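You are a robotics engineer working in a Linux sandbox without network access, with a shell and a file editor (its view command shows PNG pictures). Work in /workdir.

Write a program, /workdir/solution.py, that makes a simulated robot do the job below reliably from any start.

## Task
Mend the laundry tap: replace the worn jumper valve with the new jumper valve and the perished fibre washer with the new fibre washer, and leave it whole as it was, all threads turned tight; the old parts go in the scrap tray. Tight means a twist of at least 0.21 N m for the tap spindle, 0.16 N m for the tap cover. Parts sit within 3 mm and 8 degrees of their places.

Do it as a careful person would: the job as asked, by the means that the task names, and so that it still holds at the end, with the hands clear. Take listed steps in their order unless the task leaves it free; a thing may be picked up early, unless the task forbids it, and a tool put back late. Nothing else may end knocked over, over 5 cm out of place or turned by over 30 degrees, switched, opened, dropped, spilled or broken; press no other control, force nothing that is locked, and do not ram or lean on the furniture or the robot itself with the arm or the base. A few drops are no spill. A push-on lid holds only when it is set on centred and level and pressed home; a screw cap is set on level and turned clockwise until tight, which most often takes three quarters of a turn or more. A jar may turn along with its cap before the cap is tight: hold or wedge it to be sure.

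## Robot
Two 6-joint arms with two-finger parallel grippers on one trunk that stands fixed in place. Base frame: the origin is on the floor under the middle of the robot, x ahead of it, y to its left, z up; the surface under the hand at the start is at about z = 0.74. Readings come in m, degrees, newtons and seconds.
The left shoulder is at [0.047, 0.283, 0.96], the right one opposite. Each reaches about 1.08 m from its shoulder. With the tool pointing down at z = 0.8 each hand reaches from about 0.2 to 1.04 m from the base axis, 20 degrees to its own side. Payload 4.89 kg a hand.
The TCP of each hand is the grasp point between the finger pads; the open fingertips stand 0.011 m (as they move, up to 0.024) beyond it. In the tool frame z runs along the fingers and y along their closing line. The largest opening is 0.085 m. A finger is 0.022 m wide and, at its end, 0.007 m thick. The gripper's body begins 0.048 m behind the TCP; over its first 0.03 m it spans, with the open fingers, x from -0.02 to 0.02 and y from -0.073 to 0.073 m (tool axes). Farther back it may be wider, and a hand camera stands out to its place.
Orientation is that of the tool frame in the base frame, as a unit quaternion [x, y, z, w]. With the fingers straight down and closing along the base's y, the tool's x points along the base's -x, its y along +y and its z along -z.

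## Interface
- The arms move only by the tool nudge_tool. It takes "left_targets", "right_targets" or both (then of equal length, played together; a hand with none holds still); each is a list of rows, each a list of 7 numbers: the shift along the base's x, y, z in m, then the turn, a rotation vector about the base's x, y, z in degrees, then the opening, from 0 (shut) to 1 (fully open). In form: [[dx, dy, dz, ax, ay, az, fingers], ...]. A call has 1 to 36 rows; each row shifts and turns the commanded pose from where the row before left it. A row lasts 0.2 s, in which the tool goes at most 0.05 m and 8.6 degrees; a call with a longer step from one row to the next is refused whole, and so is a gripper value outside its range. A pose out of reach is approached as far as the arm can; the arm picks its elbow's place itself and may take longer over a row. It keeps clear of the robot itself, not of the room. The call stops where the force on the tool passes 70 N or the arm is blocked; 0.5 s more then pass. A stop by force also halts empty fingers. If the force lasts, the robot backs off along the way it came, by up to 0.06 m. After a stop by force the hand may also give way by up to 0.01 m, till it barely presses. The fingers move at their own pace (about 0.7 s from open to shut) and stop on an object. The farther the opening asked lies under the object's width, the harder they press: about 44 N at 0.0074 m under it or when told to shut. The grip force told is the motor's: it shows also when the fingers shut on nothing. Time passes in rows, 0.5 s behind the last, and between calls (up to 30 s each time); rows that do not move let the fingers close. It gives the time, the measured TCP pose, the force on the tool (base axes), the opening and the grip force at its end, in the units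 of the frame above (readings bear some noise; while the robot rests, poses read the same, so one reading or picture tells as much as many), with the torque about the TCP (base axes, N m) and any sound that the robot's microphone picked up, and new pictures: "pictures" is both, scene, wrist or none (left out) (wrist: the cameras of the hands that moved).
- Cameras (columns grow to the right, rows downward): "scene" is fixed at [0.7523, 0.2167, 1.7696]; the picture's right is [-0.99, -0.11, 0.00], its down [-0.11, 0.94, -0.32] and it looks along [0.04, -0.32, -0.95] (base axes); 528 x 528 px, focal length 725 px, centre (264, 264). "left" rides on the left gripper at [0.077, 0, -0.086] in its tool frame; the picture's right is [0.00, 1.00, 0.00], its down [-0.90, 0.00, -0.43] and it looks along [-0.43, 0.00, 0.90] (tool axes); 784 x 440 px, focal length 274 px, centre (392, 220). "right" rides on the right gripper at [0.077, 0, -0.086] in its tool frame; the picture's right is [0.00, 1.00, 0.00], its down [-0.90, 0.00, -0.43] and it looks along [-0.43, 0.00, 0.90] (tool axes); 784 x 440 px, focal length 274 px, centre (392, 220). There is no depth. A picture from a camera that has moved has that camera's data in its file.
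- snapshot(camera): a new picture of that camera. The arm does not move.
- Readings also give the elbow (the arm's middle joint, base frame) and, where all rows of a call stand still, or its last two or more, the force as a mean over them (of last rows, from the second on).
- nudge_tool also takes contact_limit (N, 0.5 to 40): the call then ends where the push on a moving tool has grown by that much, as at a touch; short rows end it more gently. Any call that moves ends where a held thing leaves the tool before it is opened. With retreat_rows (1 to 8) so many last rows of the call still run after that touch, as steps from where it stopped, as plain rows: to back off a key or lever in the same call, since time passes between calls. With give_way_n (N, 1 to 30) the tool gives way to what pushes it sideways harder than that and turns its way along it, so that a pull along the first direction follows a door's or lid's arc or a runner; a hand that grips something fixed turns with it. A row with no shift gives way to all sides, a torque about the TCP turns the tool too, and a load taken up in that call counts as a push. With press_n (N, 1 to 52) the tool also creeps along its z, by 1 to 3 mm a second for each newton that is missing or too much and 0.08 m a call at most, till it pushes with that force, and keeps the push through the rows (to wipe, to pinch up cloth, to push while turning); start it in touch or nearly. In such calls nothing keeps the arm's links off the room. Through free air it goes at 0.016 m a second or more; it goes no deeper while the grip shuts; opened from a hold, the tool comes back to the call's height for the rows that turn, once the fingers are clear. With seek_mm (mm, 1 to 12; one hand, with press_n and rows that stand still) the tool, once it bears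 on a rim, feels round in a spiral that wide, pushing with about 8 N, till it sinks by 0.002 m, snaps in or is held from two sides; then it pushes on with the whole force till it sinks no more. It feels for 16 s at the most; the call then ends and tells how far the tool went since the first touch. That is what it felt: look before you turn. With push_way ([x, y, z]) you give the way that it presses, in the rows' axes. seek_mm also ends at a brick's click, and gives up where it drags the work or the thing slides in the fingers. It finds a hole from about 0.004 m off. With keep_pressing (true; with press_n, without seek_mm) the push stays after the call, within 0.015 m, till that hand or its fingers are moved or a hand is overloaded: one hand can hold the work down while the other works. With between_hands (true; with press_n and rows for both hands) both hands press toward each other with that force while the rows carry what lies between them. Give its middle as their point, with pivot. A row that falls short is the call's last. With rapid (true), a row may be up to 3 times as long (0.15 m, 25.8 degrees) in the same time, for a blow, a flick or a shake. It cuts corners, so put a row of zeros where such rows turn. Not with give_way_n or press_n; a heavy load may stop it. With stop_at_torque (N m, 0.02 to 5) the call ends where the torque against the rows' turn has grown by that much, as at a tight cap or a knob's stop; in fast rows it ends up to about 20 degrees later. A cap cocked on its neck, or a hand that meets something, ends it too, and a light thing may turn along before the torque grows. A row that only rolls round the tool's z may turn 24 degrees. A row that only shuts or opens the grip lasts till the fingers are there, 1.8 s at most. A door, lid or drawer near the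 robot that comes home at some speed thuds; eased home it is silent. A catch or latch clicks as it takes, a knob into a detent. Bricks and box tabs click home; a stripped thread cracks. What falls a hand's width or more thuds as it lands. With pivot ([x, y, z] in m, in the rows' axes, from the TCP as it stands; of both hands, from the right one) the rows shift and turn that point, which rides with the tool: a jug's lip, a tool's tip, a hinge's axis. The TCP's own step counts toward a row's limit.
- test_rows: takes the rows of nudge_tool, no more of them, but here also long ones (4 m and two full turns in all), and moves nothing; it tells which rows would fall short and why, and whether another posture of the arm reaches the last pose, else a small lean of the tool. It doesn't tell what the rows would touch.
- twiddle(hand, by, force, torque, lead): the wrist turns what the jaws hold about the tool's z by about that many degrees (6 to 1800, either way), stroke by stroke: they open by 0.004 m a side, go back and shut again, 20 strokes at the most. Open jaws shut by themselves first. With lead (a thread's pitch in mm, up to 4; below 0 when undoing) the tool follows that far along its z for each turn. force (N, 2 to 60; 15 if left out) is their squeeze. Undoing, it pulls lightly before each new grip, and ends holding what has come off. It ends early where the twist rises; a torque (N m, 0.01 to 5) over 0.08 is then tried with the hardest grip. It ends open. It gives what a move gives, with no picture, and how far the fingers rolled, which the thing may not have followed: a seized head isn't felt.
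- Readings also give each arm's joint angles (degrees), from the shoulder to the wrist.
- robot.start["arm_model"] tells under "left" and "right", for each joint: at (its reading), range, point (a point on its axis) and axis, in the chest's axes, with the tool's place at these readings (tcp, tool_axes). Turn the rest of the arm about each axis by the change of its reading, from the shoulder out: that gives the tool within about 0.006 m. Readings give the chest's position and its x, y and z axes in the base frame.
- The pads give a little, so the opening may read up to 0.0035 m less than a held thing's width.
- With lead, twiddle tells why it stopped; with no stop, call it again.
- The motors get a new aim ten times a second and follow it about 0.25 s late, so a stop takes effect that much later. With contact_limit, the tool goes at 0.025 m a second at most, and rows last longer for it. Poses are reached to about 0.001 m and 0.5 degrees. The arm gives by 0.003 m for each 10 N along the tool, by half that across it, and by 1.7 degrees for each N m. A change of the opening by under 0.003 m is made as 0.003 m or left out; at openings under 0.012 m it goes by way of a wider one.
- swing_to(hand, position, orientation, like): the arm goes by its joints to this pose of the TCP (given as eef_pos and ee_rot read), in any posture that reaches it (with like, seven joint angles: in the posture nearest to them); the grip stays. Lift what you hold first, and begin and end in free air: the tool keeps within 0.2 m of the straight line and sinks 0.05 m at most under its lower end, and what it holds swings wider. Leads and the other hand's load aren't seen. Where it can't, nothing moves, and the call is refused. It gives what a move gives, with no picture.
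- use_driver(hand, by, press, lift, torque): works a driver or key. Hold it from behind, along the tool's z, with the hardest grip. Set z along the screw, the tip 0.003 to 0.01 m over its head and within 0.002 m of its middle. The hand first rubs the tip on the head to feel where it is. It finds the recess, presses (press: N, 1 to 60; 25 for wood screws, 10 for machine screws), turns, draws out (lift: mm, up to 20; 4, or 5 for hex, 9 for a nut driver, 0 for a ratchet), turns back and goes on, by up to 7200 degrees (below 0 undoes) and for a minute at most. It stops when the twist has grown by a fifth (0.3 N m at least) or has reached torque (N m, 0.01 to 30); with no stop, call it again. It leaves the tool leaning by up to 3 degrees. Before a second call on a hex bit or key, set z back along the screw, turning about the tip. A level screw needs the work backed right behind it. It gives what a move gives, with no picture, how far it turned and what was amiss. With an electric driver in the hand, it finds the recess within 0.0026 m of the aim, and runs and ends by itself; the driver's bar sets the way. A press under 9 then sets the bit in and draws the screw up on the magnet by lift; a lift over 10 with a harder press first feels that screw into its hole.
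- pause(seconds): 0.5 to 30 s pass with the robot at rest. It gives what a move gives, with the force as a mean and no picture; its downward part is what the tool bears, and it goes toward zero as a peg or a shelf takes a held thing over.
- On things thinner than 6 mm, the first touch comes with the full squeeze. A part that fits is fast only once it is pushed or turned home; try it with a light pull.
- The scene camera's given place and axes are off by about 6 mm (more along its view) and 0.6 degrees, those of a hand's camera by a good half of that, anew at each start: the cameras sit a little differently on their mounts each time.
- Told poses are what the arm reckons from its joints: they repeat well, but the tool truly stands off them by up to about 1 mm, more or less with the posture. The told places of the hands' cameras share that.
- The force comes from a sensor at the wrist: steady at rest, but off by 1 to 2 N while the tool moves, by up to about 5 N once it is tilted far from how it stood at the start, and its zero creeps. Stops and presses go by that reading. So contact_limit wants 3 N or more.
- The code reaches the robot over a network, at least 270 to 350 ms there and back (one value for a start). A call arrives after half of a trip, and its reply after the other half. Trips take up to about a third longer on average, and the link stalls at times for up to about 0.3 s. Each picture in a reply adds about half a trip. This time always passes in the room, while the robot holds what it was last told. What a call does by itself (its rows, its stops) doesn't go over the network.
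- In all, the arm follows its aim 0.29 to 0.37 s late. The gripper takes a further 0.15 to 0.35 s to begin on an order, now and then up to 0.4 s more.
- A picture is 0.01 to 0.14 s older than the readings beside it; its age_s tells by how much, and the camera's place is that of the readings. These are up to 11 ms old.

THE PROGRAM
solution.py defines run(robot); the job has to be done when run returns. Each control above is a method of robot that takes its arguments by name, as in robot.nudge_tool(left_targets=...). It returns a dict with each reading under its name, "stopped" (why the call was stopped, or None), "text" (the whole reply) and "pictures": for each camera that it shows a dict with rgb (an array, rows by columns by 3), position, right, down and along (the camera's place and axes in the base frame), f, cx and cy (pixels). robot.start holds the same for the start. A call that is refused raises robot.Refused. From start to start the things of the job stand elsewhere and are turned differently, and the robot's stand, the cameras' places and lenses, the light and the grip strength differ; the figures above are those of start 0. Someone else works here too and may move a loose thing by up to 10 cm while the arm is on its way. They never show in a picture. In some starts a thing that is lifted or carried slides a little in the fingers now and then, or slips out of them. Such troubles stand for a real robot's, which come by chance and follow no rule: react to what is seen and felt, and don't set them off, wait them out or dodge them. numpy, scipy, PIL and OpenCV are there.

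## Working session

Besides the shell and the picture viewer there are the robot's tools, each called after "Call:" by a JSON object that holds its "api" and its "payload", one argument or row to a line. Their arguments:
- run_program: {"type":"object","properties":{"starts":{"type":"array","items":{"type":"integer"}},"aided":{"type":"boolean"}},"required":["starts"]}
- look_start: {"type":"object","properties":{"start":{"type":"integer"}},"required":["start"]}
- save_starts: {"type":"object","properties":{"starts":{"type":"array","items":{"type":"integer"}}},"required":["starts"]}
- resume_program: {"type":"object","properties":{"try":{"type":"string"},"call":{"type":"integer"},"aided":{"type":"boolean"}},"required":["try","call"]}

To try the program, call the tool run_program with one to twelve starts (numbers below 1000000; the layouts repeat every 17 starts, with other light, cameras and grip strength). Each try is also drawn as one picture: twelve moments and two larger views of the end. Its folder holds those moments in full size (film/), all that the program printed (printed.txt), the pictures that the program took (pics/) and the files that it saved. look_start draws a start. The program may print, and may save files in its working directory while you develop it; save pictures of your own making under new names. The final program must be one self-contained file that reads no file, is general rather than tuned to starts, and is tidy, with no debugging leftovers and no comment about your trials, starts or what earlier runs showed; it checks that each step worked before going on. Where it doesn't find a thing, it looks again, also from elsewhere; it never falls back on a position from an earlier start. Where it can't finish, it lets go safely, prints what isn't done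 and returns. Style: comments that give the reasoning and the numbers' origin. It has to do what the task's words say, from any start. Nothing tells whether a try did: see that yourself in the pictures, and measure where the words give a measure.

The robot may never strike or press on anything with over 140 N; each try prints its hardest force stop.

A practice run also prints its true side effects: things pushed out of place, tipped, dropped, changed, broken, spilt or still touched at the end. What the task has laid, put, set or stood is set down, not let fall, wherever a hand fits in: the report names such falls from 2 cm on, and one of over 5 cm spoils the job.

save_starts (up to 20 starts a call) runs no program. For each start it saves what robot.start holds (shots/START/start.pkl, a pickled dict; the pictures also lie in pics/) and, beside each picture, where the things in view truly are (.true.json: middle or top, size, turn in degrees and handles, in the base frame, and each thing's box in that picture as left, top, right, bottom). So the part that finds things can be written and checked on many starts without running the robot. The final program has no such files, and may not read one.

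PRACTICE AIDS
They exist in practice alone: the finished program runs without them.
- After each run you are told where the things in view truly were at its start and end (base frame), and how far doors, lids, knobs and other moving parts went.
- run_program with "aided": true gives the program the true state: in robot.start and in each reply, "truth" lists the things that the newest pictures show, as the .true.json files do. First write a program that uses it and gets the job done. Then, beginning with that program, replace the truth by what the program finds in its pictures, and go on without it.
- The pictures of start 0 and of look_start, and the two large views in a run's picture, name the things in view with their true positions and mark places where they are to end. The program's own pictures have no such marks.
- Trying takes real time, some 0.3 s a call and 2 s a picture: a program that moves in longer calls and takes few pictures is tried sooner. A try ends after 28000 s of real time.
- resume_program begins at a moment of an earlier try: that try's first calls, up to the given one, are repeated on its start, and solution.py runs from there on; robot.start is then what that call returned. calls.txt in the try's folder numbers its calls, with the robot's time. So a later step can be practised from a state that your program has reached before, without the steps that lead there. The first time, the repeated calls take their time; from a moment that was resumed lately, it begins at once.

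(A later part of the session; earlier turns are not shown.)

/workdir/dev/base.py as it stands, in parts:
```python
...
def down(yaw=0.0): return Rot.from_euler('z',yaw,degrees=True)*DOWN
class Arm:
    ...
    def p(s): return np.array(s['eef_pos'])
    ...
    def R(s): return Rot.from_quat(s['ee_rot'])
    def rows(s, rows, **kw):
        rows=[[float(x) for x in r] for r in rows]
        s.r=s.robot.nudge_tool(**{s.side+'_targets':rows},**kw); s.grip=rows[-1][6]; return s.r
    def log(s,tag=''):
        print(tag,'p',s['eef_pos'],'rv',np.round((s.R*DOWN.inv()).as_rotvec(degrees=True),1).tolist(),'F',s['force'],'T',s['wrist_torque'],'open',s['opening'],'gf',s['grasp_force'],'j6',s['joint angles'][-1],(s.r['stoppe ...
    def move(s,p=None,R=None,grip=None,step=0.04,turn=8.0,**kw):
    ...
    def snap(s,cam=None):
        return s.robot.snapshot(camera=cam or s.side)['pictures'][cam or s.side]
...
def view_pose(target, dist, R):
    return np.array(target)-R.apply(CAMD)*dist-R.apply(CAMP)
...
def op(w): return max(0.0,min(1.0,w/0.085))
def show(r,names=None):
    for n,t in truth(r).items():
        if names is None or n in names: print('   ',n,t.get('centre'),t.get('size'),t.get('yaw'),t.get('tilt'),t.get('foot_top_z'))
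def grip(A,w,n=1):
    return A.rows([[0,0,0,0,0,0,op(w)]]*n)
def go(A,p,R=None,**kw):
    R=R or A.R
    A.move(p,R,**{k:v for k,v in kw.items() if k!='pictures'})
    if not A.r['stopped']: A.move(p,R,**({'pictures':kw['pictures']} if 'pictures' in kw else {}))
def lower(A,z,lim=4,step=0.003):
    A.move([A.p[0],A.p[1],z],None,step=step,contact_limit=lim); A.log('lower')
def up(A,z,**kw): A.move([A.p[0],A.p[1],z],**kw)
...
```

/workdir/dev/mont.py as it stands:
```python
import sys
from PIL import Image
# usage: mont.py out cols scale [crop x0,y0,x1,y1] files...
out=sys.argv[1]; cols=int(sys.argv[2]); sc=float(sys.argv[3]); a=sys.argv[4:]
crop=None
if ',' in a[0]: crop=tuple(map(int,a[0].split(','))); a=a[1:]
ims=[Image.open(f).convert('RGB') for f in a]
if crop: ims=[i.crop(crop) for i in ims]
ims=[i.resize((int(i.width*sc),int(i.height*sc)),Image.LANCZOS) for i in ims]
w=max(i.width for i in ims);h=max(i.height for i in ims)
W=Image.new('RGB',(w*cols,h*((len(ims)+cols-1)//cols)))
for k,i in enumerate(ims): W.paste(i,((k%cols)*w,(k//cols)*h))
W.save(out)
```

Call:
{"api": "resume_program", "payload": {
  "try": "010_start3",
  "call": 222,
  "aided": true
}}

```text
start 3: the program ran to its end; ended at 371 s after 29 calls; force stops 0; side effects: none; picture: runs/011_start3/film.png
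truly, at the start (base frame, m): jumper valve middle [0.65, -0.15, 0.767], turned -98.0 degrees; fibre washer middle [0.555, -0.068, 0.76], turned -180.0 degrees; cross handle middle [0.82, -0.118, 0.875], turned -180.0 degrees; tap spindle middle [0.82, -0.118, 0.858], turned -180.0 degrees; tap cover middle [0.82, -0.118, 0.838], turned 180.0 degrees; tap button middle [0.82, -0.118, 0.891], turned -180.0 degrees; tap scrap top [0.558, -0.198, 0.753], turned 180.0 degrees; tap leaflet middle [0.728, -0.429, 0.873], turned 177.0 degrees; scrap tray middle [0.558, -0.198, 0.76], turned 180.0 degrees
truly, at the end (base frame, m): jumper valve middle [0.651, -0.15, 0.767], turned -98.0 degrees; fibre washer middle [0.555, -0.068, 0.76], turned -180.0 degrees; cross handle middle [0.7, -0.24, 0.759], turned 180.0 degrees; tap spindle middle [0.821, -0.118, 0.858], turned -180.0 degrees; tap cover middle [0.801, -0.235, 0.772], turned -118.0 degrees; tap button middle [0.701, -0.039, 0.755], turned -156.0 degrees; perished fibre washer middle [0.821, -0.118, 0.831], turned -180.0 degrees; tap scrap top [0.559, -0.198, 0.753], turned -180.0 degrees; tap body middle [0.84, -0.118, 0.79], turned -180.0 degrees; tap board middle [0.821, -0.143, 0.753], turned -180.0 degrees; scrap tray middle [0.559, -0.198, 0.76], turned -180.0 degrees; tap leaflet middle [0.728, -0.429, 0.873], turned 177.0 degrees
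[0.8214, -0.1178, 0.8492] rv [-0.2, 0.2, 0.0] F [0.2, 0.0, 0.5] T [0.02, 0.05, 0.0] open 0.06 gf 0.0 j6 12.2 
tw p [0.821, -0.118, 0.8564] rv [0.2, -0.0, 159.9] F [-0.1, 0.0, -1.3] T [-0.02, -0.01, -0.01] open 0.052 gf 38.9 j6 -147.6 it has come off its thread and is still held
  | time_s: 331.2 / fingers rolled: -340.0 / strokes: 3 / stopped: it has come off its thread and is still held
    tap cover [0.821, -0.118, 0.849] [0.052, 0.052, 0.046] 41.0 0 [0.826, 0.872]
    tap body [0.84, -0.118, 0.79] [0.188, 0.11, 0.083] -180.0 0 [0.749, 0.832]
pull p [0.8212, -0.118, 0.8572] rv [0.2, -0.0, 159.9] F [0.0, -0.2, -1.3] T [0.01, 0.02, -0.01] open 0.052 gf 38.6 j6 -147.6 
pull p [0.8211, -0.1181, 0.8583] rv [0.2, -0.0, 159.9] F [0.1, -0.1, -1.1] T [0.02, 0.02, 0.0] open 0.052 gf 38.6 j6 -147.6 
pull p [0.8212, -0.1179, 0.8593] rv [0.2, -0.0, 159.9] F [0.1, -0.3, -0.9] T [0.05, 0.03, 0.0] open 0.052 gf 38.3 j6 -147.6 
pull p [0.8213, -0.1179, 0.86] rv [0.2, -0.0, 159.9] F [0.1, -0.2, -1.3] T [0.03, 0.02, 0.0] open 0.052 gf 38.5 j6 -147.6 
 p [0.821, -0.1181, 0.9502] rv [0.3, -0.0, 159.9] F [0.3, -0.2, -1.0] T [0.03, 0.04, -0.02] open 0.052 gf 38.6 j6 -147.6 
    tap spindle [0.821, -0.118, 0.858] [0.029, 0.033, 0.068] -180.0 0 [0.824, 0.892]
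    tap cover [0.821, -0.117, 0.943] [0.052, 0.052, 0.046] -119.0 1 [0.919, 0.966]
lower p [0.8006, -0.2349, 0.7791] rv [0.1, -0.1, 0.2] F [0.4, 0.1, 0.5] T [-0.01, 0.05, 0.02] open 0.052 gf 37.9 j6 3.7 stopped in row 13 (right hand): the force on the tool changed by as mu
    jumper valve [0.651, -0.15, 0.767] [0.018, 0.018, 0.036] -98.0 0 [0.749, 0.785]
    fibre washer [0.555, -0.068, 0.76] [0.038, 0.038, 0.003] -180.0 0 [0.759, 0.762]
    cross handle [0.7, -0.24, 0.759] [0.058, 0.058, 0.02] 180.0 0 [0.749, 0.769]
    tap spindle [0.821, -0.118, 0.858] [0.029, 0.033, 0.068] -180.0 0 [0.824, 0.892]
    tap cover [0.801, -0.235, 0.772] [0.052, 0.052, 0.046] -118.0 0 [0.749, 0.795]
    tap button [0.701, -0.039, 0.755] [0.018, 0.018, 0.012] -156.0 0 [0.749, 0.761]
    perished fibre washer [0.821, -0.118, 0.831] [0.038, 0.038, 0.003] -180.0 0 [0.83, 0.833]
    tap scrap None [0.084, 0.114] -180.0 None None
    tap body [0.84, -0.118, 0.79] [0.188, 0.11, 0.083] -180.0 0 [0.749, 0.832]
    tap board [0.821, -0.143, 0.753] [0.64, 0.28, 0.027] -180.0 0 [0.74, 0.767]
    scrap tray [0.559, -0.198, 0.76] [0.09, 0.12, 0.022] -180.0 0 [0.749, 0.771]
    tap leaflet [0.728, -0.429, 0.873] [0.42, 0.193, 0.265] 177.0 0 [0.74, 1.005]
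```

```bash
cd /workdir; head -11 runs/011_start3/printed.txt; tail -1 runs/011_start3/calls.txt;  python3 dev/mont.py /tmp/a.png 3 2 262,80,522,340 $(ls runs/011_start3/pics/*right.png | tail -n 6)
```

```text
 p [0.8214, -0.1178, 0.8492] rv [-0.2, 0.2, 0.0] F [0.2, 0.0, 0.5] T [0.02, 0.05, 0.0] open 0.06 gf 0.0 j6 12.2 
tw p [0.821, -0.118, 0.8564] rv [0.2, -0.0, 159.9] F [-0.1, 0.0, -1.3] T [-0.02, -0.01, -0.01] open 0.052 gf 38.9 j6 -147.6 it has come off its thread and is still held
  | time_s: 331.2 / fingers rolled: -340.0 / strokes: 3 / stopped: it has come off its thread and is still held
    tap cover [0.821, -0.118, 0.849] [0.052, 0.052, 0.046] 41.0 0 [0.826, 0.872]
    tap body [0.84, -0.118, 0.79] [0.188, 0.11, 0.083] -180.0 0 [0.749, 0.832]
pull p [0.8212, -0.118, 0.8572] rv [0.2, -0.0, 159.9] F [0.0, -0.2, -1.3] T [0.01, 0.02, -0.01] open 0.052 gf 38.6 j6 -147.6 
pull p [0.8211, -0.1181, 0.8583] rv [0.2, -0.0, 159.9] F [0.1, -0.1, -1.1] T [0.02, 0.02, 0.0] open 0.052 gf 38.6 j6 -147.6 
pull p [0.8212, -0.1179, 0.8593] rv [0.2, -0.0, 159.9] F [0.1, -0.3, -0.9] T [0.05, 0.03, 0.0] open 0.052 gf 38.3 j6 -147.6 
pull p [0.8213, -0.1179, 0.86] rv [0.2, -0.0, 159.9] F [0.1, -0.2, -1.3] T [0.03, 0.02, 0.0] open 0.052 gf 38.5 j6 -147.6 
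 p [0.821, -0.1181, 0.9502] rv [0.3, -0.0, 159.9] F [0.3, -0.2, -1.0] T [0.03, 0.04, -0.02] open 0.052 gf 38.6 j6 -147.6 
    tap spindle [0.821, -0.118, 0.858] [0.029, 0.033, 0.068] -180.0 0 [0.824, 0.892]
251 370.8 s nudge_tool
```

View /tmp/a.png

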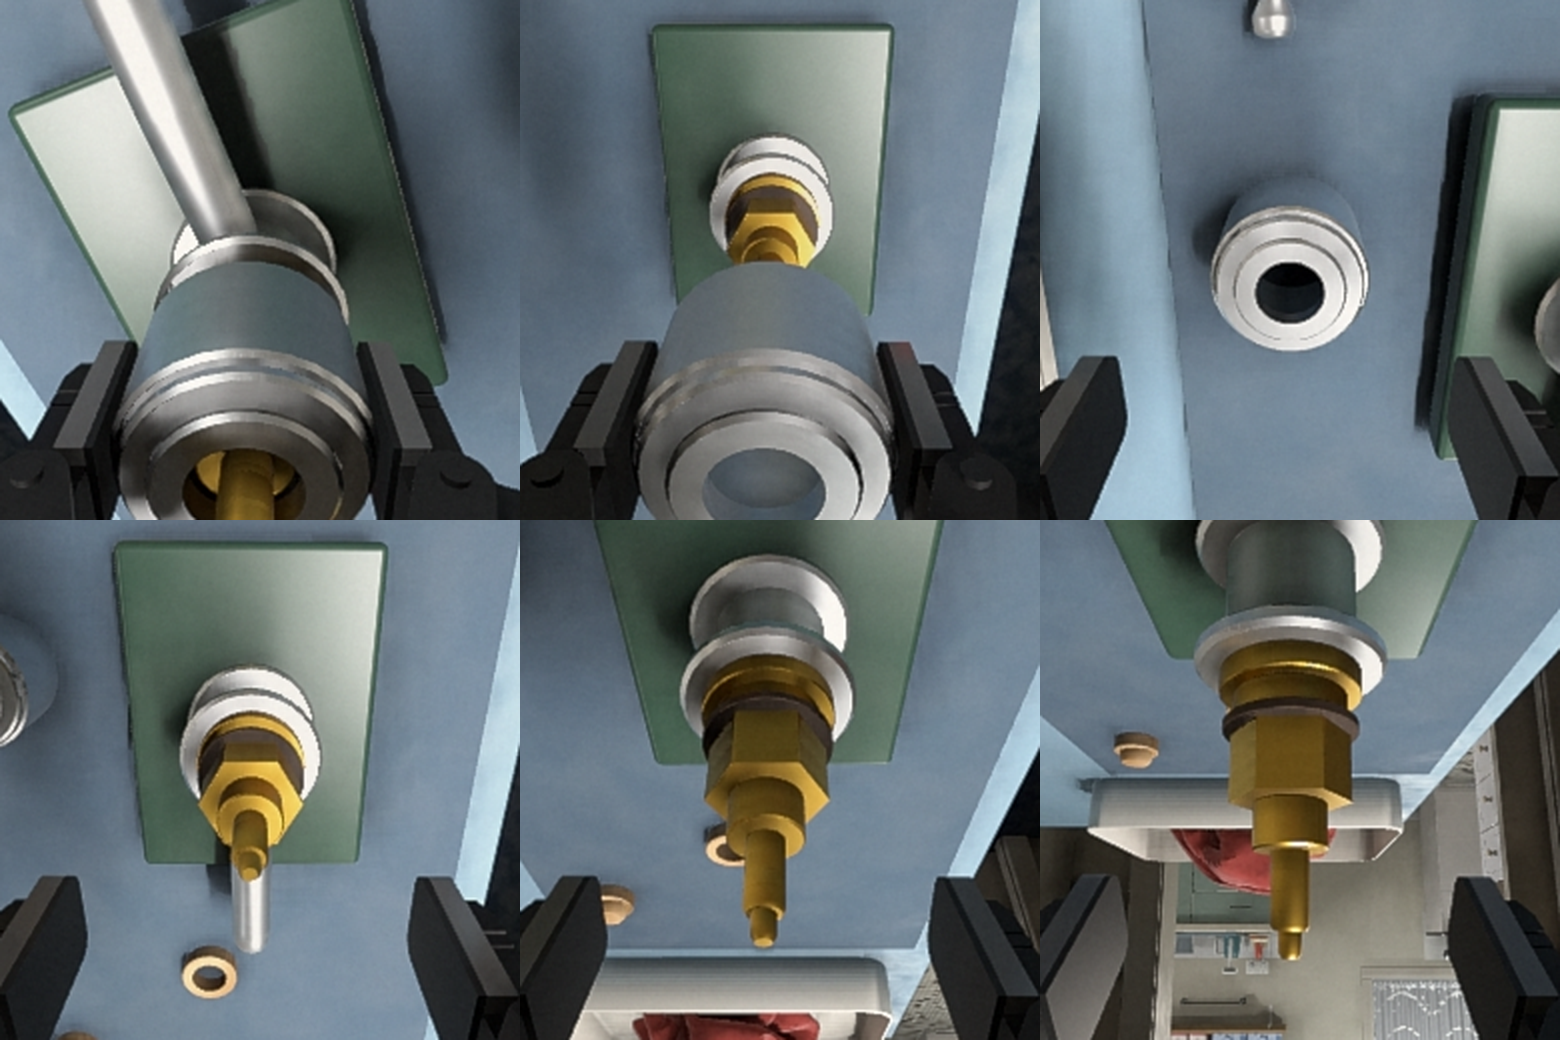

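```bash
cd /workdir; cat > dev/e8.py <<'EOF'
def run(robot):
    tap=np.array([0.8208,-0.118,0.0])
    A=Arm(robot,'right'); A.grip=op(0.045)
    go(A,tap+[0,0,0.93],down(-150)); go(A,tap+[0,0,0.8595],down(-150),pictures='wrist'); grip(A,0); A.log('grip')
    tot=0
    for i in range(6):
        A.rows([[0,0,0,0,0,5,0]]); tot+=5; A.log('turn %d'%tot)
    A.rows([[0,0,0.0015,0,0,0,0]])
    for k in range(8):
        for i in range(9 if k==0 else 10):
            A.rows([[0,0,0.0015*15/360,0,0,15,0]]*2); tot+=30
            if A['force'][2]>-2.0: break
        A.log('turn %d'%tot)
        if A['force'][2]>-2.0:
            z=A.p[2]; A.rows([[0,0,0.002,0,0,0,0]]); A.log('pull')
            if A.p[2]>z+0.001: break
            A.rows([[0,0,-0.002,0,0,0,0]])
            continue
        A.rows([[0,0,-0.0015,0,0,0,0]],pictures='wrist'); show(A.r,['tap spindle'])
        z=A.p[2]
        grip(A,0.042); A.rows([[0,0,0,0,0,-20,A.grip]]*15); grip(A,0); A.log('regrip'); A.rows([[0,0,0.0015,0,0,0,0]])
    up(A,0.95); go(A,tap+[0,0,0.95],down(0),pictures='wrist'); show(A.r)
EOF
cat dev/base.py dev/e8.py > solution.py
```

```text
(no output)
```

Call:
{"api": "resume_program", "payload": {
  "try": "011_start3",
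  "call": 251,
  "aided": true
}}

```text
start 3: the program ran to its end; ended at 466 s after 65 calls; force stops 0; side effects: tap spindle is still touched; picture: runs/012_start3/film.png
truly, at the start (base frame, m): jumper valve middle [0.65, -0.15, 0.767], turned -98.0 degrees; fibre washer middle [0.555, -0.068, 0.76], turned -180.0 degrees; cross handle middle [0.82, -0.118, 0.875], turned -180.0 degrees; tap spindle middle [0.82, -0.118, 0.858], turned -180.0 degrees; tap cover middle [0.82, -0.118, 0.838], turned 180.0 degrees; tap button middle [0.82, -0.118, 0.891], turned -180.0 degrees; tap scrap top [0.558, -0.198, 0.753], turned 180.0 degrees; tap leaflet middle [0.728, -0.429, 0.873], turned 177.0 degrees; scrap tray middle [0.558, -0.198, 0.76], turned 180.0 degrees
truly, at the end (base frame, m): jumper valve middle [0.651, -0.15, 0.767], turned -98.0 degrees; fibre washer middle [0.556, -0.068, 0.76], turned -180.0 degrees; cross handle middle [0.7, -0.24, 0.759], turned 180.0 degrees; tap spindle middle [0.825, -0.118, 0.947], turned -150.0 degrees; tap cover middle [0.802, -0.235, 0.772], turned -109.0 degrees; tap button middle [0.701, -0.039, 0.755], turned -156.0 degrees; perished fibre washer middle [0.825, -0.118, 0.917], turned -108.0 degrees; tap scrap top [0.559, -0.198, 0.753], turned -180.0 degrees; tap body middle [0.831, -0.1, 0.876], turned -108.0 degrees; tap board middle [0.821, -0.143, 0.753], turned -180.0 degrees; scrap tray middle [0.559, -0.198, 0.76], turned -180.0 degrees; tap leaflet middle [0.728, -0.429, 0.873], turned 177.0 degrees
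, 0.068] 158.0 0 [0.825, 0.893]
regrip p [0.8212, -0.1165, 0.8617] rv [0.4, -0.5, -112.2] F [3.6, -0.5, -0.1] T [0.03, 0.0, -0.03] open 0.0284 gf 38.7 j6 124.6 
turn 450 p [0.8202, -0.1163, 0.8619] rv [0.4, -0.3, -82.1] F [-1.1, 0.1, -1.9] T [-0.15, 0.01, -0.01] open 0.0284 gf 38.8 j6 94.5 
pull p [0.8202, -0.1163, 0.8619] rv [0.3, -0.3, -82.1] F [-0.6, 1.1, -7.0] T [-0.23, -0.02, 0.04] open 0.0284 gf 39.0 j6 94.5 
turn 510 p [0.8191, -0.1175, 0.8622] rv [0.3, 0.1, -22.3] F [-6.1, -3.8, -1.9] T [-0.04, -0.08, -0.05] open 0.0284 gf 38.7 j6 34.4 
pull p [0.8191, -0.1175, 0.8622] rv [0.3, 0.1, -22.1] F [-3.9, -2.2, -6.3] T [0.03, -0.08, -0.03] open 0.0284 gf 39.0 j6 34.3 
turn 540 p [0.8192, -0.1182, 0.862] rv [0.2, 0.2, 7.9] F [-5.9, -5.2, -1.4] T [-0.32, -0.01, -0.03] open 0.0284 gf 38.9 j6 4.3 
pull p [0.8193, -0.1182, 0.862] rv [0.2, 0.3, 7.9] F [-4.2, -3.9, -6.0] T [-0.31, 0.01, -0.02] open 0.0284 gf 38.9 j6 4.3 
turn 840 p [0.8222, -0.1166, 0.8634] rv [0.2, -1.0, -171.7] F [4.4, -7.2, -3.7] T [0.19, 0.05, -0.02] open 0.0284 gf 38.5 j6 -175.6 
    tap spindle [0.821, -0.117, 0.861] [0.029, 0.033, 0.068] 98.0 0 [0.827, 0.895]
regrip p [0.8215, -0.1135, 0.8635] rv [0.8, -1.3, -111.8] F [6.9, 0.2, 0.2] T [-0.08, -0.05, 0.01] open 0.0288 gf 39.0 j6 124.4 
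turn 870 p [0.8195, -0.1134, 0.8638] rv [0.9, -0.7, -82.0] F [-0.3, -0.1, -1.9] T [0.02, -0.01, -0.02] open 0.0288 gf 38.6 j6 94.6 
pull p [0.8195, -0.1134, 0.8638] rv [0.9, -0.7, -82.0] F [0.0, 0.4, -7.3] T [-0.02, 0.0, 0.01] open 0.0288 gf 38.9 j6 94.6 
    jumper valve [0.651, -0.15, 0.767] [0.018, 0.018, 0.036] -98.0 0 [0.749, 0.785]
    fibre washer [0.556, -0.068, 0.76] [0.038, 0.038, 0.003] -180.0 0 [0.759, 0.762]
    cross handle [0.7, -0.24, 0.759] [0.058, 0.058, 0.02] 180.0 0 [0.749, 0.769]
    tap spindle [0.825, -0.118, 0.947] [0.029, 0.033, 0.068] -150.0 0 [0.912, 0.981]
    tap cover [0.802, -0.235, 0.772] [0.052, 0.052, 0.046] -109.0 0 [0.749, 0.795]
    tap button [0.701, -0.039, 0.755] [0.018, 0.018, 0.012] -156.0 0 [0.749, 0.761]
    perished fibre washer [0.825, -0.118, 0.917] [0.038, 0.038, 0.003] -108.0 0 [0.916, 0.919]
    tap scrap None [0.084, 0.114] -180.0 None None
    tap body [0.831, -0.1, 0.876] [0.188, 0.11, 0.083] -108.0 0 [0.834, 0.918]
    tap board [0.821, -0.143, 0.753] [0.64, 0.28, 0.027] -180.0 0 [0.74, 0.767]
    scrap tray [0.559, -0.198, 0.76] [0.09, 0.12, 0.022] -180.0 0 [0.749, 0.771]
    tap leaflet [0.728, -0.429, 0.873] [0.42, 0.193, 0.265] 177.0 0 [0.74, 1.005]
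```

```bash
cd /workdir; head -22 runs/012_start3/printed.txt; tail -1 runs/012_start3/calls.txt;  python3 dev/mont.py /tmp/a.png 3 2 262,80,522,340 $(ls runs/012_start3/pics/*right.png | tail -n 3)
```

```text
grip p [0.8208, -0.1179, 0.8598] rv [0.3, -0.3, -149.8] F [-0.7, 0.2, 0.9] T [-0.36, -0.13, 0.09] open 0.0284 gf 38.9 j6 162.1 
turn 5 p [0.8207, -0.1179, 0.8598] rv [0.2, -0.3, -145.4] F [0.5, -1.1, 0.1] T [0.32, -0.02, -0.15] open 0.0284 gf 38.9 j6 157.7 
turn 10 p [0.8207, -0.1179, 0.8598] rv [0.1, -0.1, -140.1] F [-1.3, 0.9, 1.2] T [-0.33, -0.11, 0.02] open 0.0284 gf 38.6 j6 152.3 
turn 15 p [0.8207, -0.1179, 0.8598] rv [0.3, 0.0, -135.2] F [-0.6, 1.6, 0.6] T [-0.19, 0.06, 0.02] open 0.0284 gf 39.4 j6 147.4 
turn 20 p [0.8207, -0.1179, 0.8598] rv [0.3, 0.0, -130.1] F [0.0, 1.2, 0.2] T [0.26, 0.18, 0.0] open 0.0284 gf 38.8 j6 142.4 
turn 25 p [0.8206, -0.1179, 0.8598] rv [0.3, 0.0, -125.1] F [-1.2, 1.7, 0.7] T [-0.15, 0.12, -0.01] open 0.0284 gf 38.5 j6 137.3 
turn 30 p [0.8206, -0.1178, 0.8599] rv [0.3, 0.0, -120.1] F [0.0, 1.9, 0.1] T [0.08, 0.06, 0.02] open 0.0284 gf 38.6 j6 132.4 
turn 60 p [0.8204, -0.1177, 0.8597] rv [0.1, 0.1, -90.1] F [-1.5, 0.6, -1.5] T [0.2, 0.16, -0.04] open 0.0284 gf 38.4 j6 102.3 
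pull p [0.8204, -0.1177, 0.8597] rv [0.1, 0.1, -90.1] F [-2.3, -1.2, -7.0] T [0.25, -0.01, -0.03] open 0.0284 gf 39.3 j6 102.3 
turn 120 p [0.8201, -0.1179, 0.8599] rv [0.1, 0.2, -29.8] F [-4.0, 0.6, -1.7] T [-0.28, 0.24, -0.01] open 0.0284 gf 38.6 j6 42.0 
pull p [0.8201, -0.1179, 0.86] rv [0.0, 0.2, -29.8] F [-2.7, -1.2, -5.4] T [-0.15, 0.2, -0.01] open 0.0284 gf 38.8 j6 42.0 
turn 420 p [0.8212, -0.1175, 0.8611] rv [0.2, -0.3, -172.4] F [1.6, -5.5, -5.7] T [0.3, 0.03, -0.04] open 0.0284 gf 39.3 j6 -175.3 
    tap spindle [0.821, -0.118, 0.859] [0.029, 0.033, 0.068] 158.0 0 [0.825, 0.893]
regrip p [0.8212, -0.1165, 0.8617] rv [0.4, -0.5, -112.2] F [3.6, -0.5, -0.1] T [0.03, 0.0, -0.03] open 0.0284 gf 38.7 j6 124.6 
turn 450 p [0.8202, -0.1163, 0.8619] rv [0.4, -0.3, -82.1] F [-1.1, 0.1, -1.9] T [-0.15, 0.01, -0.01] open 0.0284 gf 38.8 j6 94.5 
pull p [0.8202, -0.1163, 0.8619] rv [0.3, -0.3, -82.1] F [-0.6, 1.1, -7.0] T [-0.23, -0.02, 0.04] open 0.0284 gf 39.0 j6 94.5 
turn 510 p [0.8191, -0.1175, 0.8622] rv [0.3, 0.1, -22.3] F [-6.1, -3.8, -1.9] T [-0.04, -0.08, -0.05] open 0.0284 gf 38.7 j6 34.4 
pull p [0.8191, -0.1175, 0.8622] rv [0.3, 0.1, -22.1] F [-3.9, -2.2, -6.3] T [0.03, -0.08, -0.03] open 0.0284 gf 39.0 j6 34.3 
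turn 540 p [0.8192, -0.1182, 0.862] rv [0.2, 0.2, 7.9] F [-5.9, -5.2, -1.4] T [-0.32, -0.01, -0.03] open 0.0284 gf 38.9 j6 4.3 
pull p [0.8193, -0.1182, 0.862] rv [0.2, 0.3, 7.9] F [-4.2, -3.9, -6.0] T [-0.31, 0.01, -0.02] open 0.0284 gf 38.9 j6 4.3 
turn 840 p [0.8222, -0.1166, 0.8634] rv [0.2, -1.0, -171.7] F [4.4, -7.2, -3.7] T [0.19, 0.05, -0.02] open 0.0284 gf 38.5 j6 -175.6 
    tap spindle [0.821, -0.117, 0.861] [0.029, 0.033, 0.068] 98.0 0 [0.827, 0.895]
316 466.2 s nudge_tool
```

View /tmp/a.png

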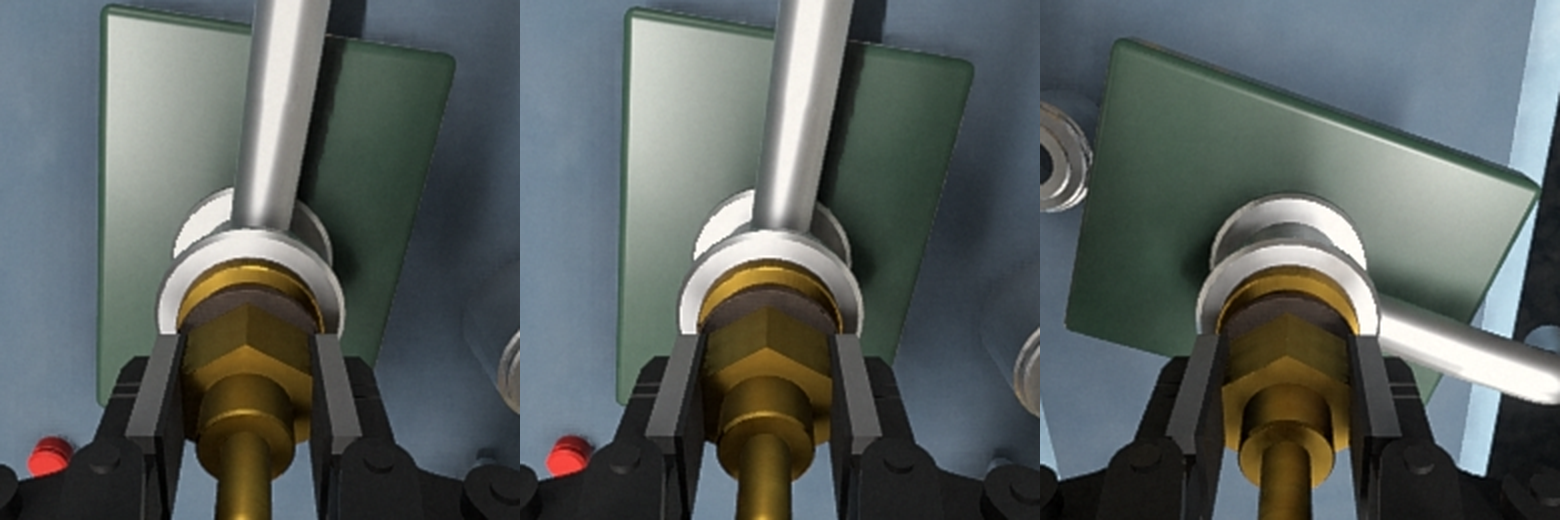

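```bash
cd /workdir; cat >> dev/base.py <<'EOF'
def yaw(A): 
    x=A.R.apply([-1,0,0]); return np.degrees(np.arctan2(x[1],x[0]))
def goy(A,p,y,g=None,n=3,tol=0.00025,**kw):
    # go with yaw handled without wrap
    if g is not None: A.grip=g
    d=y-yaw(A)
    while abs(d)>100:
        A.rows([[0,0,0,0,0,np.sign(d)*20,A.grip]]*4); d=y-yaw(A)
    for i in range(n):
        A.move(p,down(y))
        if np.linalg.norm(A.p-p)<tol: break
    if kw: A.rows([[0,0,0,0,0,0,A.grip]],**kw)
EOF
cat > dev/e8.py <<'EOF'
def run(robot):
    tap=np.array([0.8208,-0.118,0.0])
    A=Arm(robot,'right'); A.grip=op(0.045)
    goy(A,tap+[0,0,0.93],-150); goy(A,tap+[0,0,0.8595],-150); grip(A,0); A.log('grip')
    tot=0
    for i in range(10):
        A.rows([[0,0,0,0,0,1,0]]); tot+=1; A.log('turn %d'%tot)
    A.rows([[0,0,0,0,0,20,0]]); tot+=20
    free=False
    for k in range(8):
        A.rows([[0,0,0.002,0,0,0,0]])
        for i in range(9 if k==0 else 10):
            A.rows([[0,0,0.0015*15/360,0,0,15,0]]*2); tot+=30
            if A['force'][2]>-2.0:
                z=A.p[2]; A.rows([[0,0,0.0015,0,0,0,0]]); A.log('pull %d'%tot)
                if A['force'][2]>-2.0: free=True; break
        A.log('turn %d'%tot)
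        if free: break
        z=A.p[2]
        A.rows([[0,0,-0.002,0,0,0,0]])
        grip(A,0.042); goy(A,tap+[0,0,z],-150);grip(A,0); A.log('regrip')
    if free:
        up(A,0.90); A.snap(); up(A,0.95); goy(A,tap+[0,0,0.95],0,pictures='wrist'); show(A.r)
EOF
cat dev/base.py dev/e8.py > solution.py
```

```text
(no output)
```

Call:
{"api": "resume_program", "payload": {
  "try": "011_start3",
  "call": 251,
  "aided": true
}}

```text
start 3: the program ran to its end; ended at 535 s after 116 calls; force stops 0; side effects: tap spindle is still touched; picture: runs/013_start3/film.png
truly, at the start (base frame, m): jumper valve middle [0.65, -0.15, 0.767], turned -98.0 degrees; fibre washer middle [0.555, -0.068, 0.76], turned -180.0 degrees; cross handle middle [0.82, -0.118, 0.875], turned -180.0 degrees; tap spindle middle [0.82, -0.118, 0.858], turned -180.0 degrees; tap cover middle [0.82, -0.118, 0.838], turned 180.0 degrees; tap button middle [0.82, -0.118, 0.891], turned -180.0 degrees; tap scrap top [0.558, -0.198, 0.753], turned 180.0 degrees; tap leaflet middle [0.728, -0.429, 0.873], turned 177.0 degrees; scrap tray middle [0.558, -0.198, 0.76], turned 180.0 degrees
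truly, at the end (base frame, m): jumper valve middle [0.651, -0.15, 0.767], turned -98.0 degrees; fibre washer middle [0.556, -0.068, 0.76], turned -180.0 degrees; cross handle middle [0.701, -0.24, 0.759], turned 180.0 degrees; tap spindle middle [0.82, -0.118, 0.947], turned 90.0 degrees; tap cover middle [0.802, -0.235, 0.772], turned -109.0 degrees; tap button middle [0.701, -0.039, 0.755], turned -156.0 degrees; worn jumper valve middle [0.821, -0.118, 0.833], turned -180.0 degrees; perished fibre washer middle [0.821, -0.118, 0.831], turned -180.0 degrees; tap scrap top [0.559, -0.198, 0.753], turned -180.0 degrees; tap body middle [0.84, -0.118, 0.79], turned -180.0 degrees; tap board middle [0.821, -0.143, 0.753], turned -180.0 degrees; scrap tray middle [0.559, -0.198, 0.76], turned -180.0 degrees; tap leaflet middle [0.728, -0.429, 0.873], turned 177.0 degrees
10 p [0.8207, -0.1178, 0.86] rv [-0.1, 0.0, -140.0] F [-0.5, 1.5, 0.5] T [-0.29, -0.04, 0.04] open 0.0284 gf 38.8 j6 152.3 
turn 300 p [0.8209, -0.1183, 0.8611] rv [-0.2, 0.2, 149.9] F [-0.4, 0.5, -5.5] T [-0.07, -0.02, -0.04] open 0.0284 gf 38.5 j6 -137.6 
regrip p [0.8209, -0.1177, 0.8611] rv [0.5, -0.2, -150.1] F [0.1, 0.2, -0.3] T [-0.06, 0.0, 0.01] open 0.0284 gf 39.5 j6 162.3 
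turn 600 p [0.8208, -0.1182, 0.8624] rv [-0.6, 0.3, 149.8] F [-0.8, 0.6, -9.3] T [0.02, -0.02, -0.05] open 0.0284 gf 38.8 j6 -137.4 
regrip p [0.8212, -0.1176, 0.8622] rv [-0.6, -0.2, -149.9] F [-0.7, 1.5, 0.7] T [0.02, 0.05, -0.03] open 0.0284 gf 38.8 j6 162.2 
turn 900 p [0.8214, -0.1183, 0.8635] rv [0.5, -0.2, 150.2] F [-0.7, -1.8, -7.7] T [-0.09, -0.01, -0.05] open 0.0284 gf 38.9 j6 -138.0 
regrip p [0.8203, -0.1182, 0.8642] rv [-0.5, 0.2, -150.3] F [1.4, -1.8, 0.5] T [-0.11, 0.01, 0.02] open 0.0284 gf 38.8 j6 162.5 
turn 1200 p [0.82, -0.1177, 0.8654] rv [0.3, -0.3, 149.8] F [-0.7, -0.1, -5.9] T [-0.01, 0.06, -0.06] open 0.0284 gf 39.2 j6 -137.6 
regrip p [0.8209, -0.1177, 0.8657] rv [-0.2, 0.3, -150.2] F [-0.4, 1.4, 0.6] T [0.04, 0.04, 0.0] open 0.0284 gf 39.1 j6 162.3 
pull 1470 p [0.8212, -0.1182, 0.8706] rv [-0.3, -0.1, 119.5] F [0.0, 0.3, -1.4] T [-0.01, 0.02, -0.02] open 0.0284 gf 38.8 j6 -107.2 
turn 1470 p [0.8212, -0.1182, 0.8706] rv [-0.3, -0.1, 119.5] F [0.0, 0.3, -1.4] T [-0.01, 0.02, -0.02] open 0.0284 gf 38.8 j6 -107.2 
    jumper valve [0.651, -0.15, 0.767] [0.018, 0.018, 0.036] -98.0 0 [0.749, 0.785]
    fibre washer [0.556, -0.068, 0.76] [0.038, 0.038, 0.003] -180.0 0 [0.759, 0.762]
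    cross handle [0.701, -0.24, 0.759] [0.058, 0.058, 0.02] 180.0 0 [0.749, 0.769]
    tap spindle [0.82, -0.118, 0.947] [0.029, 0.033, 0.068] 90.0 0 [0.913, 0.981]
    tap cover [0.802, -0.235, 0.772] [0.052, 0.052, 0.046] -109.0 0 [0.749, 0.795]
    tap button [0.701, -0.039, 0.755] [0.018, 0.018, 0.012] -156.0 0 [0.749, 0.761]
    worn jumper valve [0.821, -0.118, 0.833] [0.018, 0.018, 0.036] -180.0 0 [0.815, 0.851]
    perished fibre washer [0.821, -0.118, 0.831] [0.038, 0.038, 0.003] -180.0 0 [0.83, 0.833]
    tap scrap None [0.084, 0.114] -180.0 None None
    tap body [0.84, -0.118, 0.79] [0.188, 0.11, 0.083] -180.0 0 [0.749, 0.832]
    tap board [0.821, -0.143, 0.753] [0.64, 0.28, 0.027] -180.0 0 [0.74, 0.767]
    scrap tray [0.559, -0.198, 0.76] [0.09, 0.12, 0.022] -180.0 0 [0.749, 0.771]
    tap leaflet [0.728, -0.429, 0.873] [0.42, 0.193, 0.265] 177.0 0 [0.74, 1.005]
```

```bash
cd /workdir; head -14 runs/013_start3/printed.txt; tail -1 runs/013_start3/calls.txt;  python3 dev/mont.py /tmp/a.png 3 2 262,80,522,340 $(ls runs/013_start3/pics/*right.png | tail -n 2)
```

```text
grip p [0.8208, -0.1178, 0.8598] rv [0.0, 0.0, -149.7] F [0.3, 0.5, 0.3] T [0.46, 0.09, 0.0] open 0.0284 gf 38.7 j6 162.1 
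turn 1 p [0.8208, -0.1178, 0.8598] rv [0.0, -0.2, -149.6] F [0.9, 1.5, 0.3] T [0.21, 0.22, -0.22] open 0.0284 gf 38.5 j6 161.9 
turn 2 p [0.8207, -0.1178, 0.86] rv [0.0, -0.2, -148.2] F [1.0, 0.1, 0.2] T [0.35, 0.15, -0.2] open 0.0284 gf 38.9 j6 160.5 
turn 3 p [0.8207, -0.1178, 0.86] rv [-0.2, -0.2, -147.3] F [0.4, -1.4, 0.1] T [0.03, -0.02, -0.2] open 0.0284 gf 38.7 j6 159.6 
turn 4 p [0.8207, -0.1178, 0.86] rv [-0.2, -0.2, -146.2] F [-0.9, -1.5, 0.8] T [-0.14, -0.22, -0.15] open 0.0284 gf 38.8 j6 158.5 
turn 5 p [0.8207, -0.1178, 0.86] rv [-0.2, -0.2, -145.3] F [0.5, -1.6, 0.2] T [0.03, -0.09, -0.17] open 0.0284 gf 38.5 j6 157.5 
turn 6 p [0.8207, -0.1178, 0.86] rv [-0.2, -0.2, -144.4] F [0.5, 1.1, 0.4] T [0.35, 0.19, -0.12] open 0.0284 gf 38.7 j6 156.6 
turn 7 p [0.8207, -0.1178, 0.86] rv [-0.2, -0.2, -143.2] F [-0.7, 0.3, 0.8] T [-0.36, -0.14, -0.05] open 0.0284 gf 38.9 j6 155.4 
turn 8 p [0.8207, -0.1178, 0.86] rv [0.0, -0.2, -142.1] F [0.8, 1.1, 0.1] T [0.27, 0.16, -0.04] open 0.0284 gf 39.6 j6 154.3 
turn 9 p [0.8207, -0.1178, 0.86] rv [-0.1, -0.1, -141.1] F [0.3, -1.4, 0.0] T [0.04, -0.12, -0.08] open 0.0284 gf 38.6 j6 153.4 
turn 10 p [0.8207, -0.1178, 0.86] rv [-0.1, 0.0, -140.0] F [-0.5, 1.5, 0.5] T [-0.29, -0.04, 0.04] open 0.0284 gf 38.8 j6 152.3 
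turn 300 p [0.8209, -0.1183, 0.8611] rv [-0.2, 0.2, 149.9] F [-0.4, 0.5, -5.5] T [-0.07, -0.02, -0.04] open 0.0284 gf 38.5 j6 -137.6 
regrip p [0.8209, -0.1177, 0.8611] rv [0.5, -0.2, -150.1] F [0.1, 0.2, -0.3] T [-0.06, 0.0, 0.01] open 0.0284 gf 39.5 j6 162.3 
turn 600 p [0.8208, -0.1182, 0.8624] rv [-0.6, 0.3, 149.8] F [-0.8, 0.6, -9.3] T [0.02, -0.02, -0.05] open 0.0284 gf 38.8 j6 -137.4 
367 534.8 s nudge_tool
```

View /tmp/a.png

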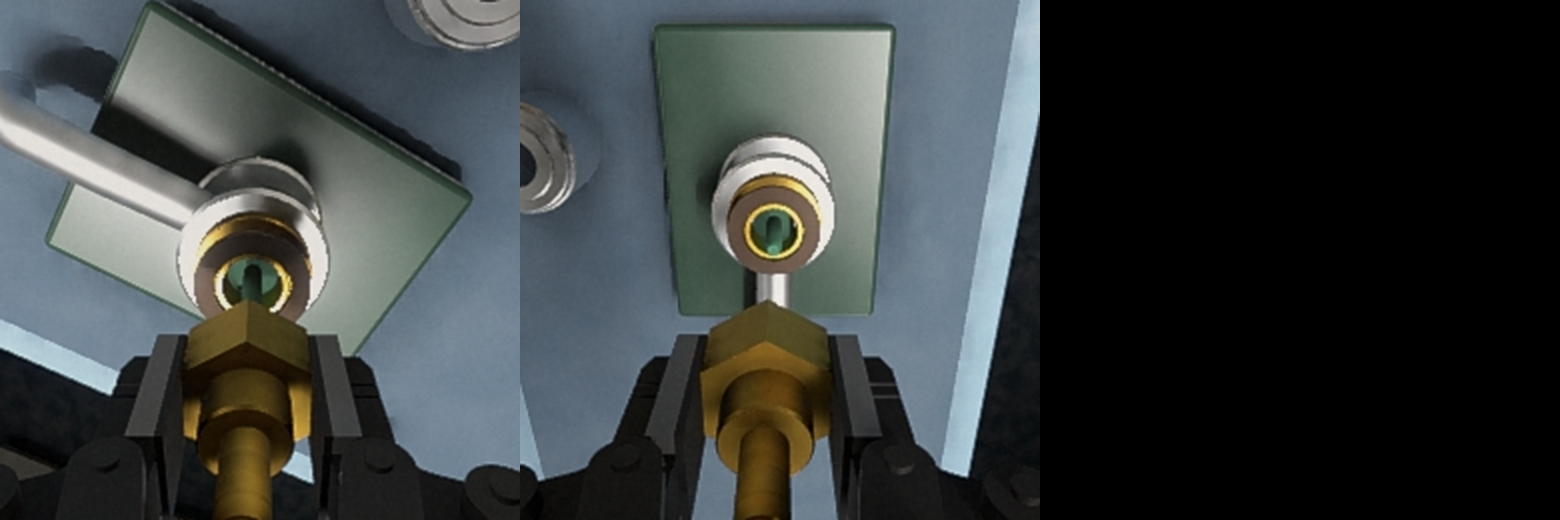

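```bash
cd /workdir; cat > dev/e9.py <<'EOF'
def run(robot):
    tap=np.array([0.821,-0.118,0.0])
    A=Arm(robot,'right'); A.grip=0
    goy(A,[0.70,-0.10,0.95],0); goy(A,[0.70,-0.10,0.80],0); lower(A,0.77); grip(A,0.045); up(A,0.86,pictures='wrist'); show(A.r,['tap spindle'])
    R=down(0)*Rot.from_euler('y',-50,degrees=True)
    up(A,0.90)
    go(A,view_pose([0.70,-0.10,0.785],0.17,R)+[0,0,0.04],R,pictures='wrist')
    go(A,[0.70,-0.10,0.92],down(0))
    go(A,view_pose(tap+[0,0,0.835],0.15,R),R,pictures='wrist',grip=op(0.08))
    go(A,tap+[-0.02,0,0.92],down(0))
    goy(A,tap+[0,0,0.88],0,g=op(0.02),pictures='wrist'); goy(A,tap+[0,0,0.860],0); grip(A,0); A.log('grip valve')
    for i in range(3):
        A.rows([[0,0,0.002,0,0,0,0]]); A.log('pull')
    up(A,0.92,pictures='wrist'); show(A.r,['worn jumper valve'])
    goy(A,[0.559,-0.225,0.92],0); goy(A,[0.559,-0.225,0.81],0); lower(A,0.77); grip(A,0.02); up(A,0.84,pictures='wrist'); show(A.r,['worn jumper valve'])
    up(A,0.92)
    goy(A,tap+[0,0,0.88],0,g=op(0.052),pictures='wrist'); goy(A,tap+[0,0,0.850],0); grip(A,0.036); A.log('grip washer')
    for i in range(3):
        A.rows([[0,0,0.002,0,0,0,A.grip]]); A.log('pull')
    up(A,0.92,pictures='wrist'); show(A.r,['perished fibre washer'])
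    goy(A,[0.559,-0.175,0.92],0); goy(A,[0.559,-0.175,0.79],0); lower(A,0.76); grip(A,0.046); up(A,0.84,pictures='wrist'); show(A.r,['perished fibre washer'])
    up(A,0.92)
    go(A,view_pose(tap+[0,0,0.825],0.145,R),R,pictures='wrist',grip=op(0.08))
    go(A,tap+[-0.02,0,0.92],down(0))
    goy(A,tap+[0.03,0,0.86],0,pictures='wrist')
    up(A,0.92)
    goy(A,[0.556,-0.068,0.92],0)
    goy(A,[0.556,-0.068,0.80],0,pictures='wrist')
    up(A,0.92)
EOF
cat dev/base.py dev/e9.py > solution.py
```

```text
(no output)
```

Call:
{"api": "resume_program", "payload": {
  "try": "013_start3",
  "call": 367,
  "aided": true
}}

```text
start 3: the program ran to its end; ended at 650 s after 77 calls; force stops 0; side effects: none; picture: runs/014_start3/film.png
truly, at the start (base frame, m): jumper valve middle [0.65, -0.15, 0.767], turned -98.0 degrees; fibre washer middle [0.555, -0.068, 0.76], turned -180.0 degrees; cross handle middle [0.82, -0.118, 0.875], turned -180.0 degrees; tap spindle middle [0.82, -0.118, 0.858], turned -180.0 degrees; tap cover middle [0.82, -0.118, 0.838], turned 180.0 degrees; tap button middle [0.82, -0.118, 0.891], turned -180.0 degrees; tap scrap top [0.558, -0.198, 0.753], turned 180.0 degrees; tap leaflet middle [0.728, -0.429, 0.873], turned 177.0 degrees; scrap tray middle [0.558, -0.198, 0.76], turned 180.0 degrees
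truly, at the end (base frame, m): jumper valve middle [0.651, -0.15, 0.767], turned -98.0 degrees; fibre washer middle [0.556, -0.068, 0.76], turned -180.0 degrees; cross handle middle [0.701, -0.24, 0.759], turned 180.0 degrees; tap spindle middle [0.701, -0.1, 0.783], turned 90.0 degrees; tap cover middle [0.802, -0.235, 0.772], turned -109.0 degrees; tap button middle [0.701, -0.039, 0.755], turned -156.0 degrees; worn jumper valve middle [0.559, -0.222, 0.771], turned -179.0 degrees; perished fibre washer middle [0.559, -0.173, 0.754], turned 180.0 degrees; tap scrap top [0.559, -0.195, 0.753], turned -180.0 degrees; scrap tray middle [0.559, -0.195, 0.76], turned -180.0 degrees; apricot towel middle [0.364, -0.12, 0.759], its own corners [[0.454, -0.034, 0.747], [0.271, -0.038, 0.747], [0.283, -0.215, 0.792], [0.456, -0.222, 0.747]], 30% lying open; towel basket middle [0.365, -0.128, 0.757], turned -180.0 degrees; tap body middle [0.84, -0.118, 0.79], turned -180.0 degrees; tap board middle [0.821, -0.143, 0.753], turned -180.0 degrees; tap leaflet middle [0.728, -0.429, 0.873], turned 177.0 degrees
lower p [0.7, -0.1003, 0.786] rv [0.3, 0.3, -0.2] F [0.8, 0.4, 0.1] T [-0.02, 0.09, -0.01] open 0.0284 gf 38.9 j6 15.9 stopped in row 7 (right hand): the force on the tool changed by as muc
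    tap spindle [0.701, -0.1, 0.783] [0.029, 0.033, 0.068] 90.0 0 [0.749, 0.817]
grip valve p [0.821, -0.1178, 0.86] rv [-0.1, -0.3, -0.1] F [0.4, 0.1, -0.1] T [0.0, 0.04, 0.0] open 0.0064 gf 37.8 j6 12.5 
pull p [0.821, -0.1174, 0.8615] rv [-0.1, -0.3, -0.1] F [0.5, 0.5, -0.1] T [-0.05, 0.07, 0.0] open 0.0064 gf 37.3 j6 12.5 
pull p [0.8206, -0.1176, 0.8639] rv [-0.1, -0.3, -0.1] F [0.3, 0.5, -0.2] T [-0.05, 0.04, 0.0] open 0.0064 gf 37.1 j6 12.5 
pull p [0.8209, -0.1175, 0.8658] rv [-0.1, -0.3, -0.1] F [0.3, 0.4, -0.7] T [-0.06, 0.05, -0.02] open 0.0064 gf 37.1 j6 12.5 
    worn jumper valve [0.821, -0.118, 0.893] [0.018, 0.018, 0.036] -180.0 0 [0.875, 0.911]
lower p [0.5593, -0.225, 0.7978] rv [0.2, 0.0, 0.5] F [0.1, 0.3, 0.7] T [0.0, 0.02, -0.01] open 0.0064 gf 37.3 j6 6.4 stopped in row 7 (right hand): the force on the tool changed by as muc
    worn jumper valve [0.559, -0.225, 0.771] [0.018, 0.018, 0.036] -179.0 0 [0.753, 0.789]
grip washer p [0.8205, -0.1182, 0.8504] rv [0.2, 0.3, 0.3] F [0.0, 0.5, 2.1] T [-0.02, 0.03, 0.0] open 0.0376 gf 17.5 j6 11.8 
pull p [0.8204, -0.1184, 0.8514] rv [0.2, 0.3, 0.3] F [0.4, 0.6, -0.4] T [-0.05, 0.07, -0.01] open 0.0376 gf 17.4 j6 11.8 
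pull p [0.8206, -0.1182, 0.8537] rv [0.2, 0.3, 0.3] F [0.1, 0.7, -0.6] T [-0.07, 0.04, 0.0] open 0.0376 gf 17.2 j6 11.8 
pull p [0.8206, -0.1183, 0.8555] rv [0.2, 0.3, 0.3] F [0.3, 0.1, -0.4] T [-0.02, 0.06, -0.03] open 0.0376 gf 17.4 j6 11.8 
    perished fibre washer [0.821, -0.118, 0.901] [0.038, 0.038, 0.003] -180.0 0 [0.9, 0.903]
lower p [0.5587, -0.1751, 0.7758] rv [0.3, 0.2, -0.2] F [0.3, 0.9, 1.2] T [-0.06, 0.04, -0.01] open 0.0376 gf 17.7 j6 12.2 stopped in row 7 (right hand): the force on the tool changed by as muc
    perished fibre washer [0.559, -0.173, 0.754] [0.038, 0.038, 0.003] 180.0 0 [0.753, 0.756]
```

```bash
cd /workdir; head -3 runs/014_start3/printed.txt; tail -1 runs/014_start3/calls.txt;  python3 dev/mont.py /tmp/a.png 4 1.5 262,100,522,360 $(ls runs/014_start3/pics/*right.png | tail -n 12)
```

```text
lower p [0.7, -0.1003, 0.786] rv [0.3, 0.3, -0.2] F [0.8, 0.4, 0.1] T [-0.02, 0.09, -0.01] open 0.0284 gf 38.9 j6 15.9 stopped in row 7 (right hand): the force on the tool changed by as muc
    tap spindle [0.701, -0.1, 0.783] [0.029, 0.033, 0.068] 90.0 0 [0.749, 0.817]
grip valve p [0.821, -0.1178, 0.86] rv [-0.1, -0.3, -0.1] F [0.4, 0.1, -0.1] T [0.0, 0.04, 0.0] open 0.0064 gf 37.8 j6 12.5 
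444 650.0 s nudge_tool
```

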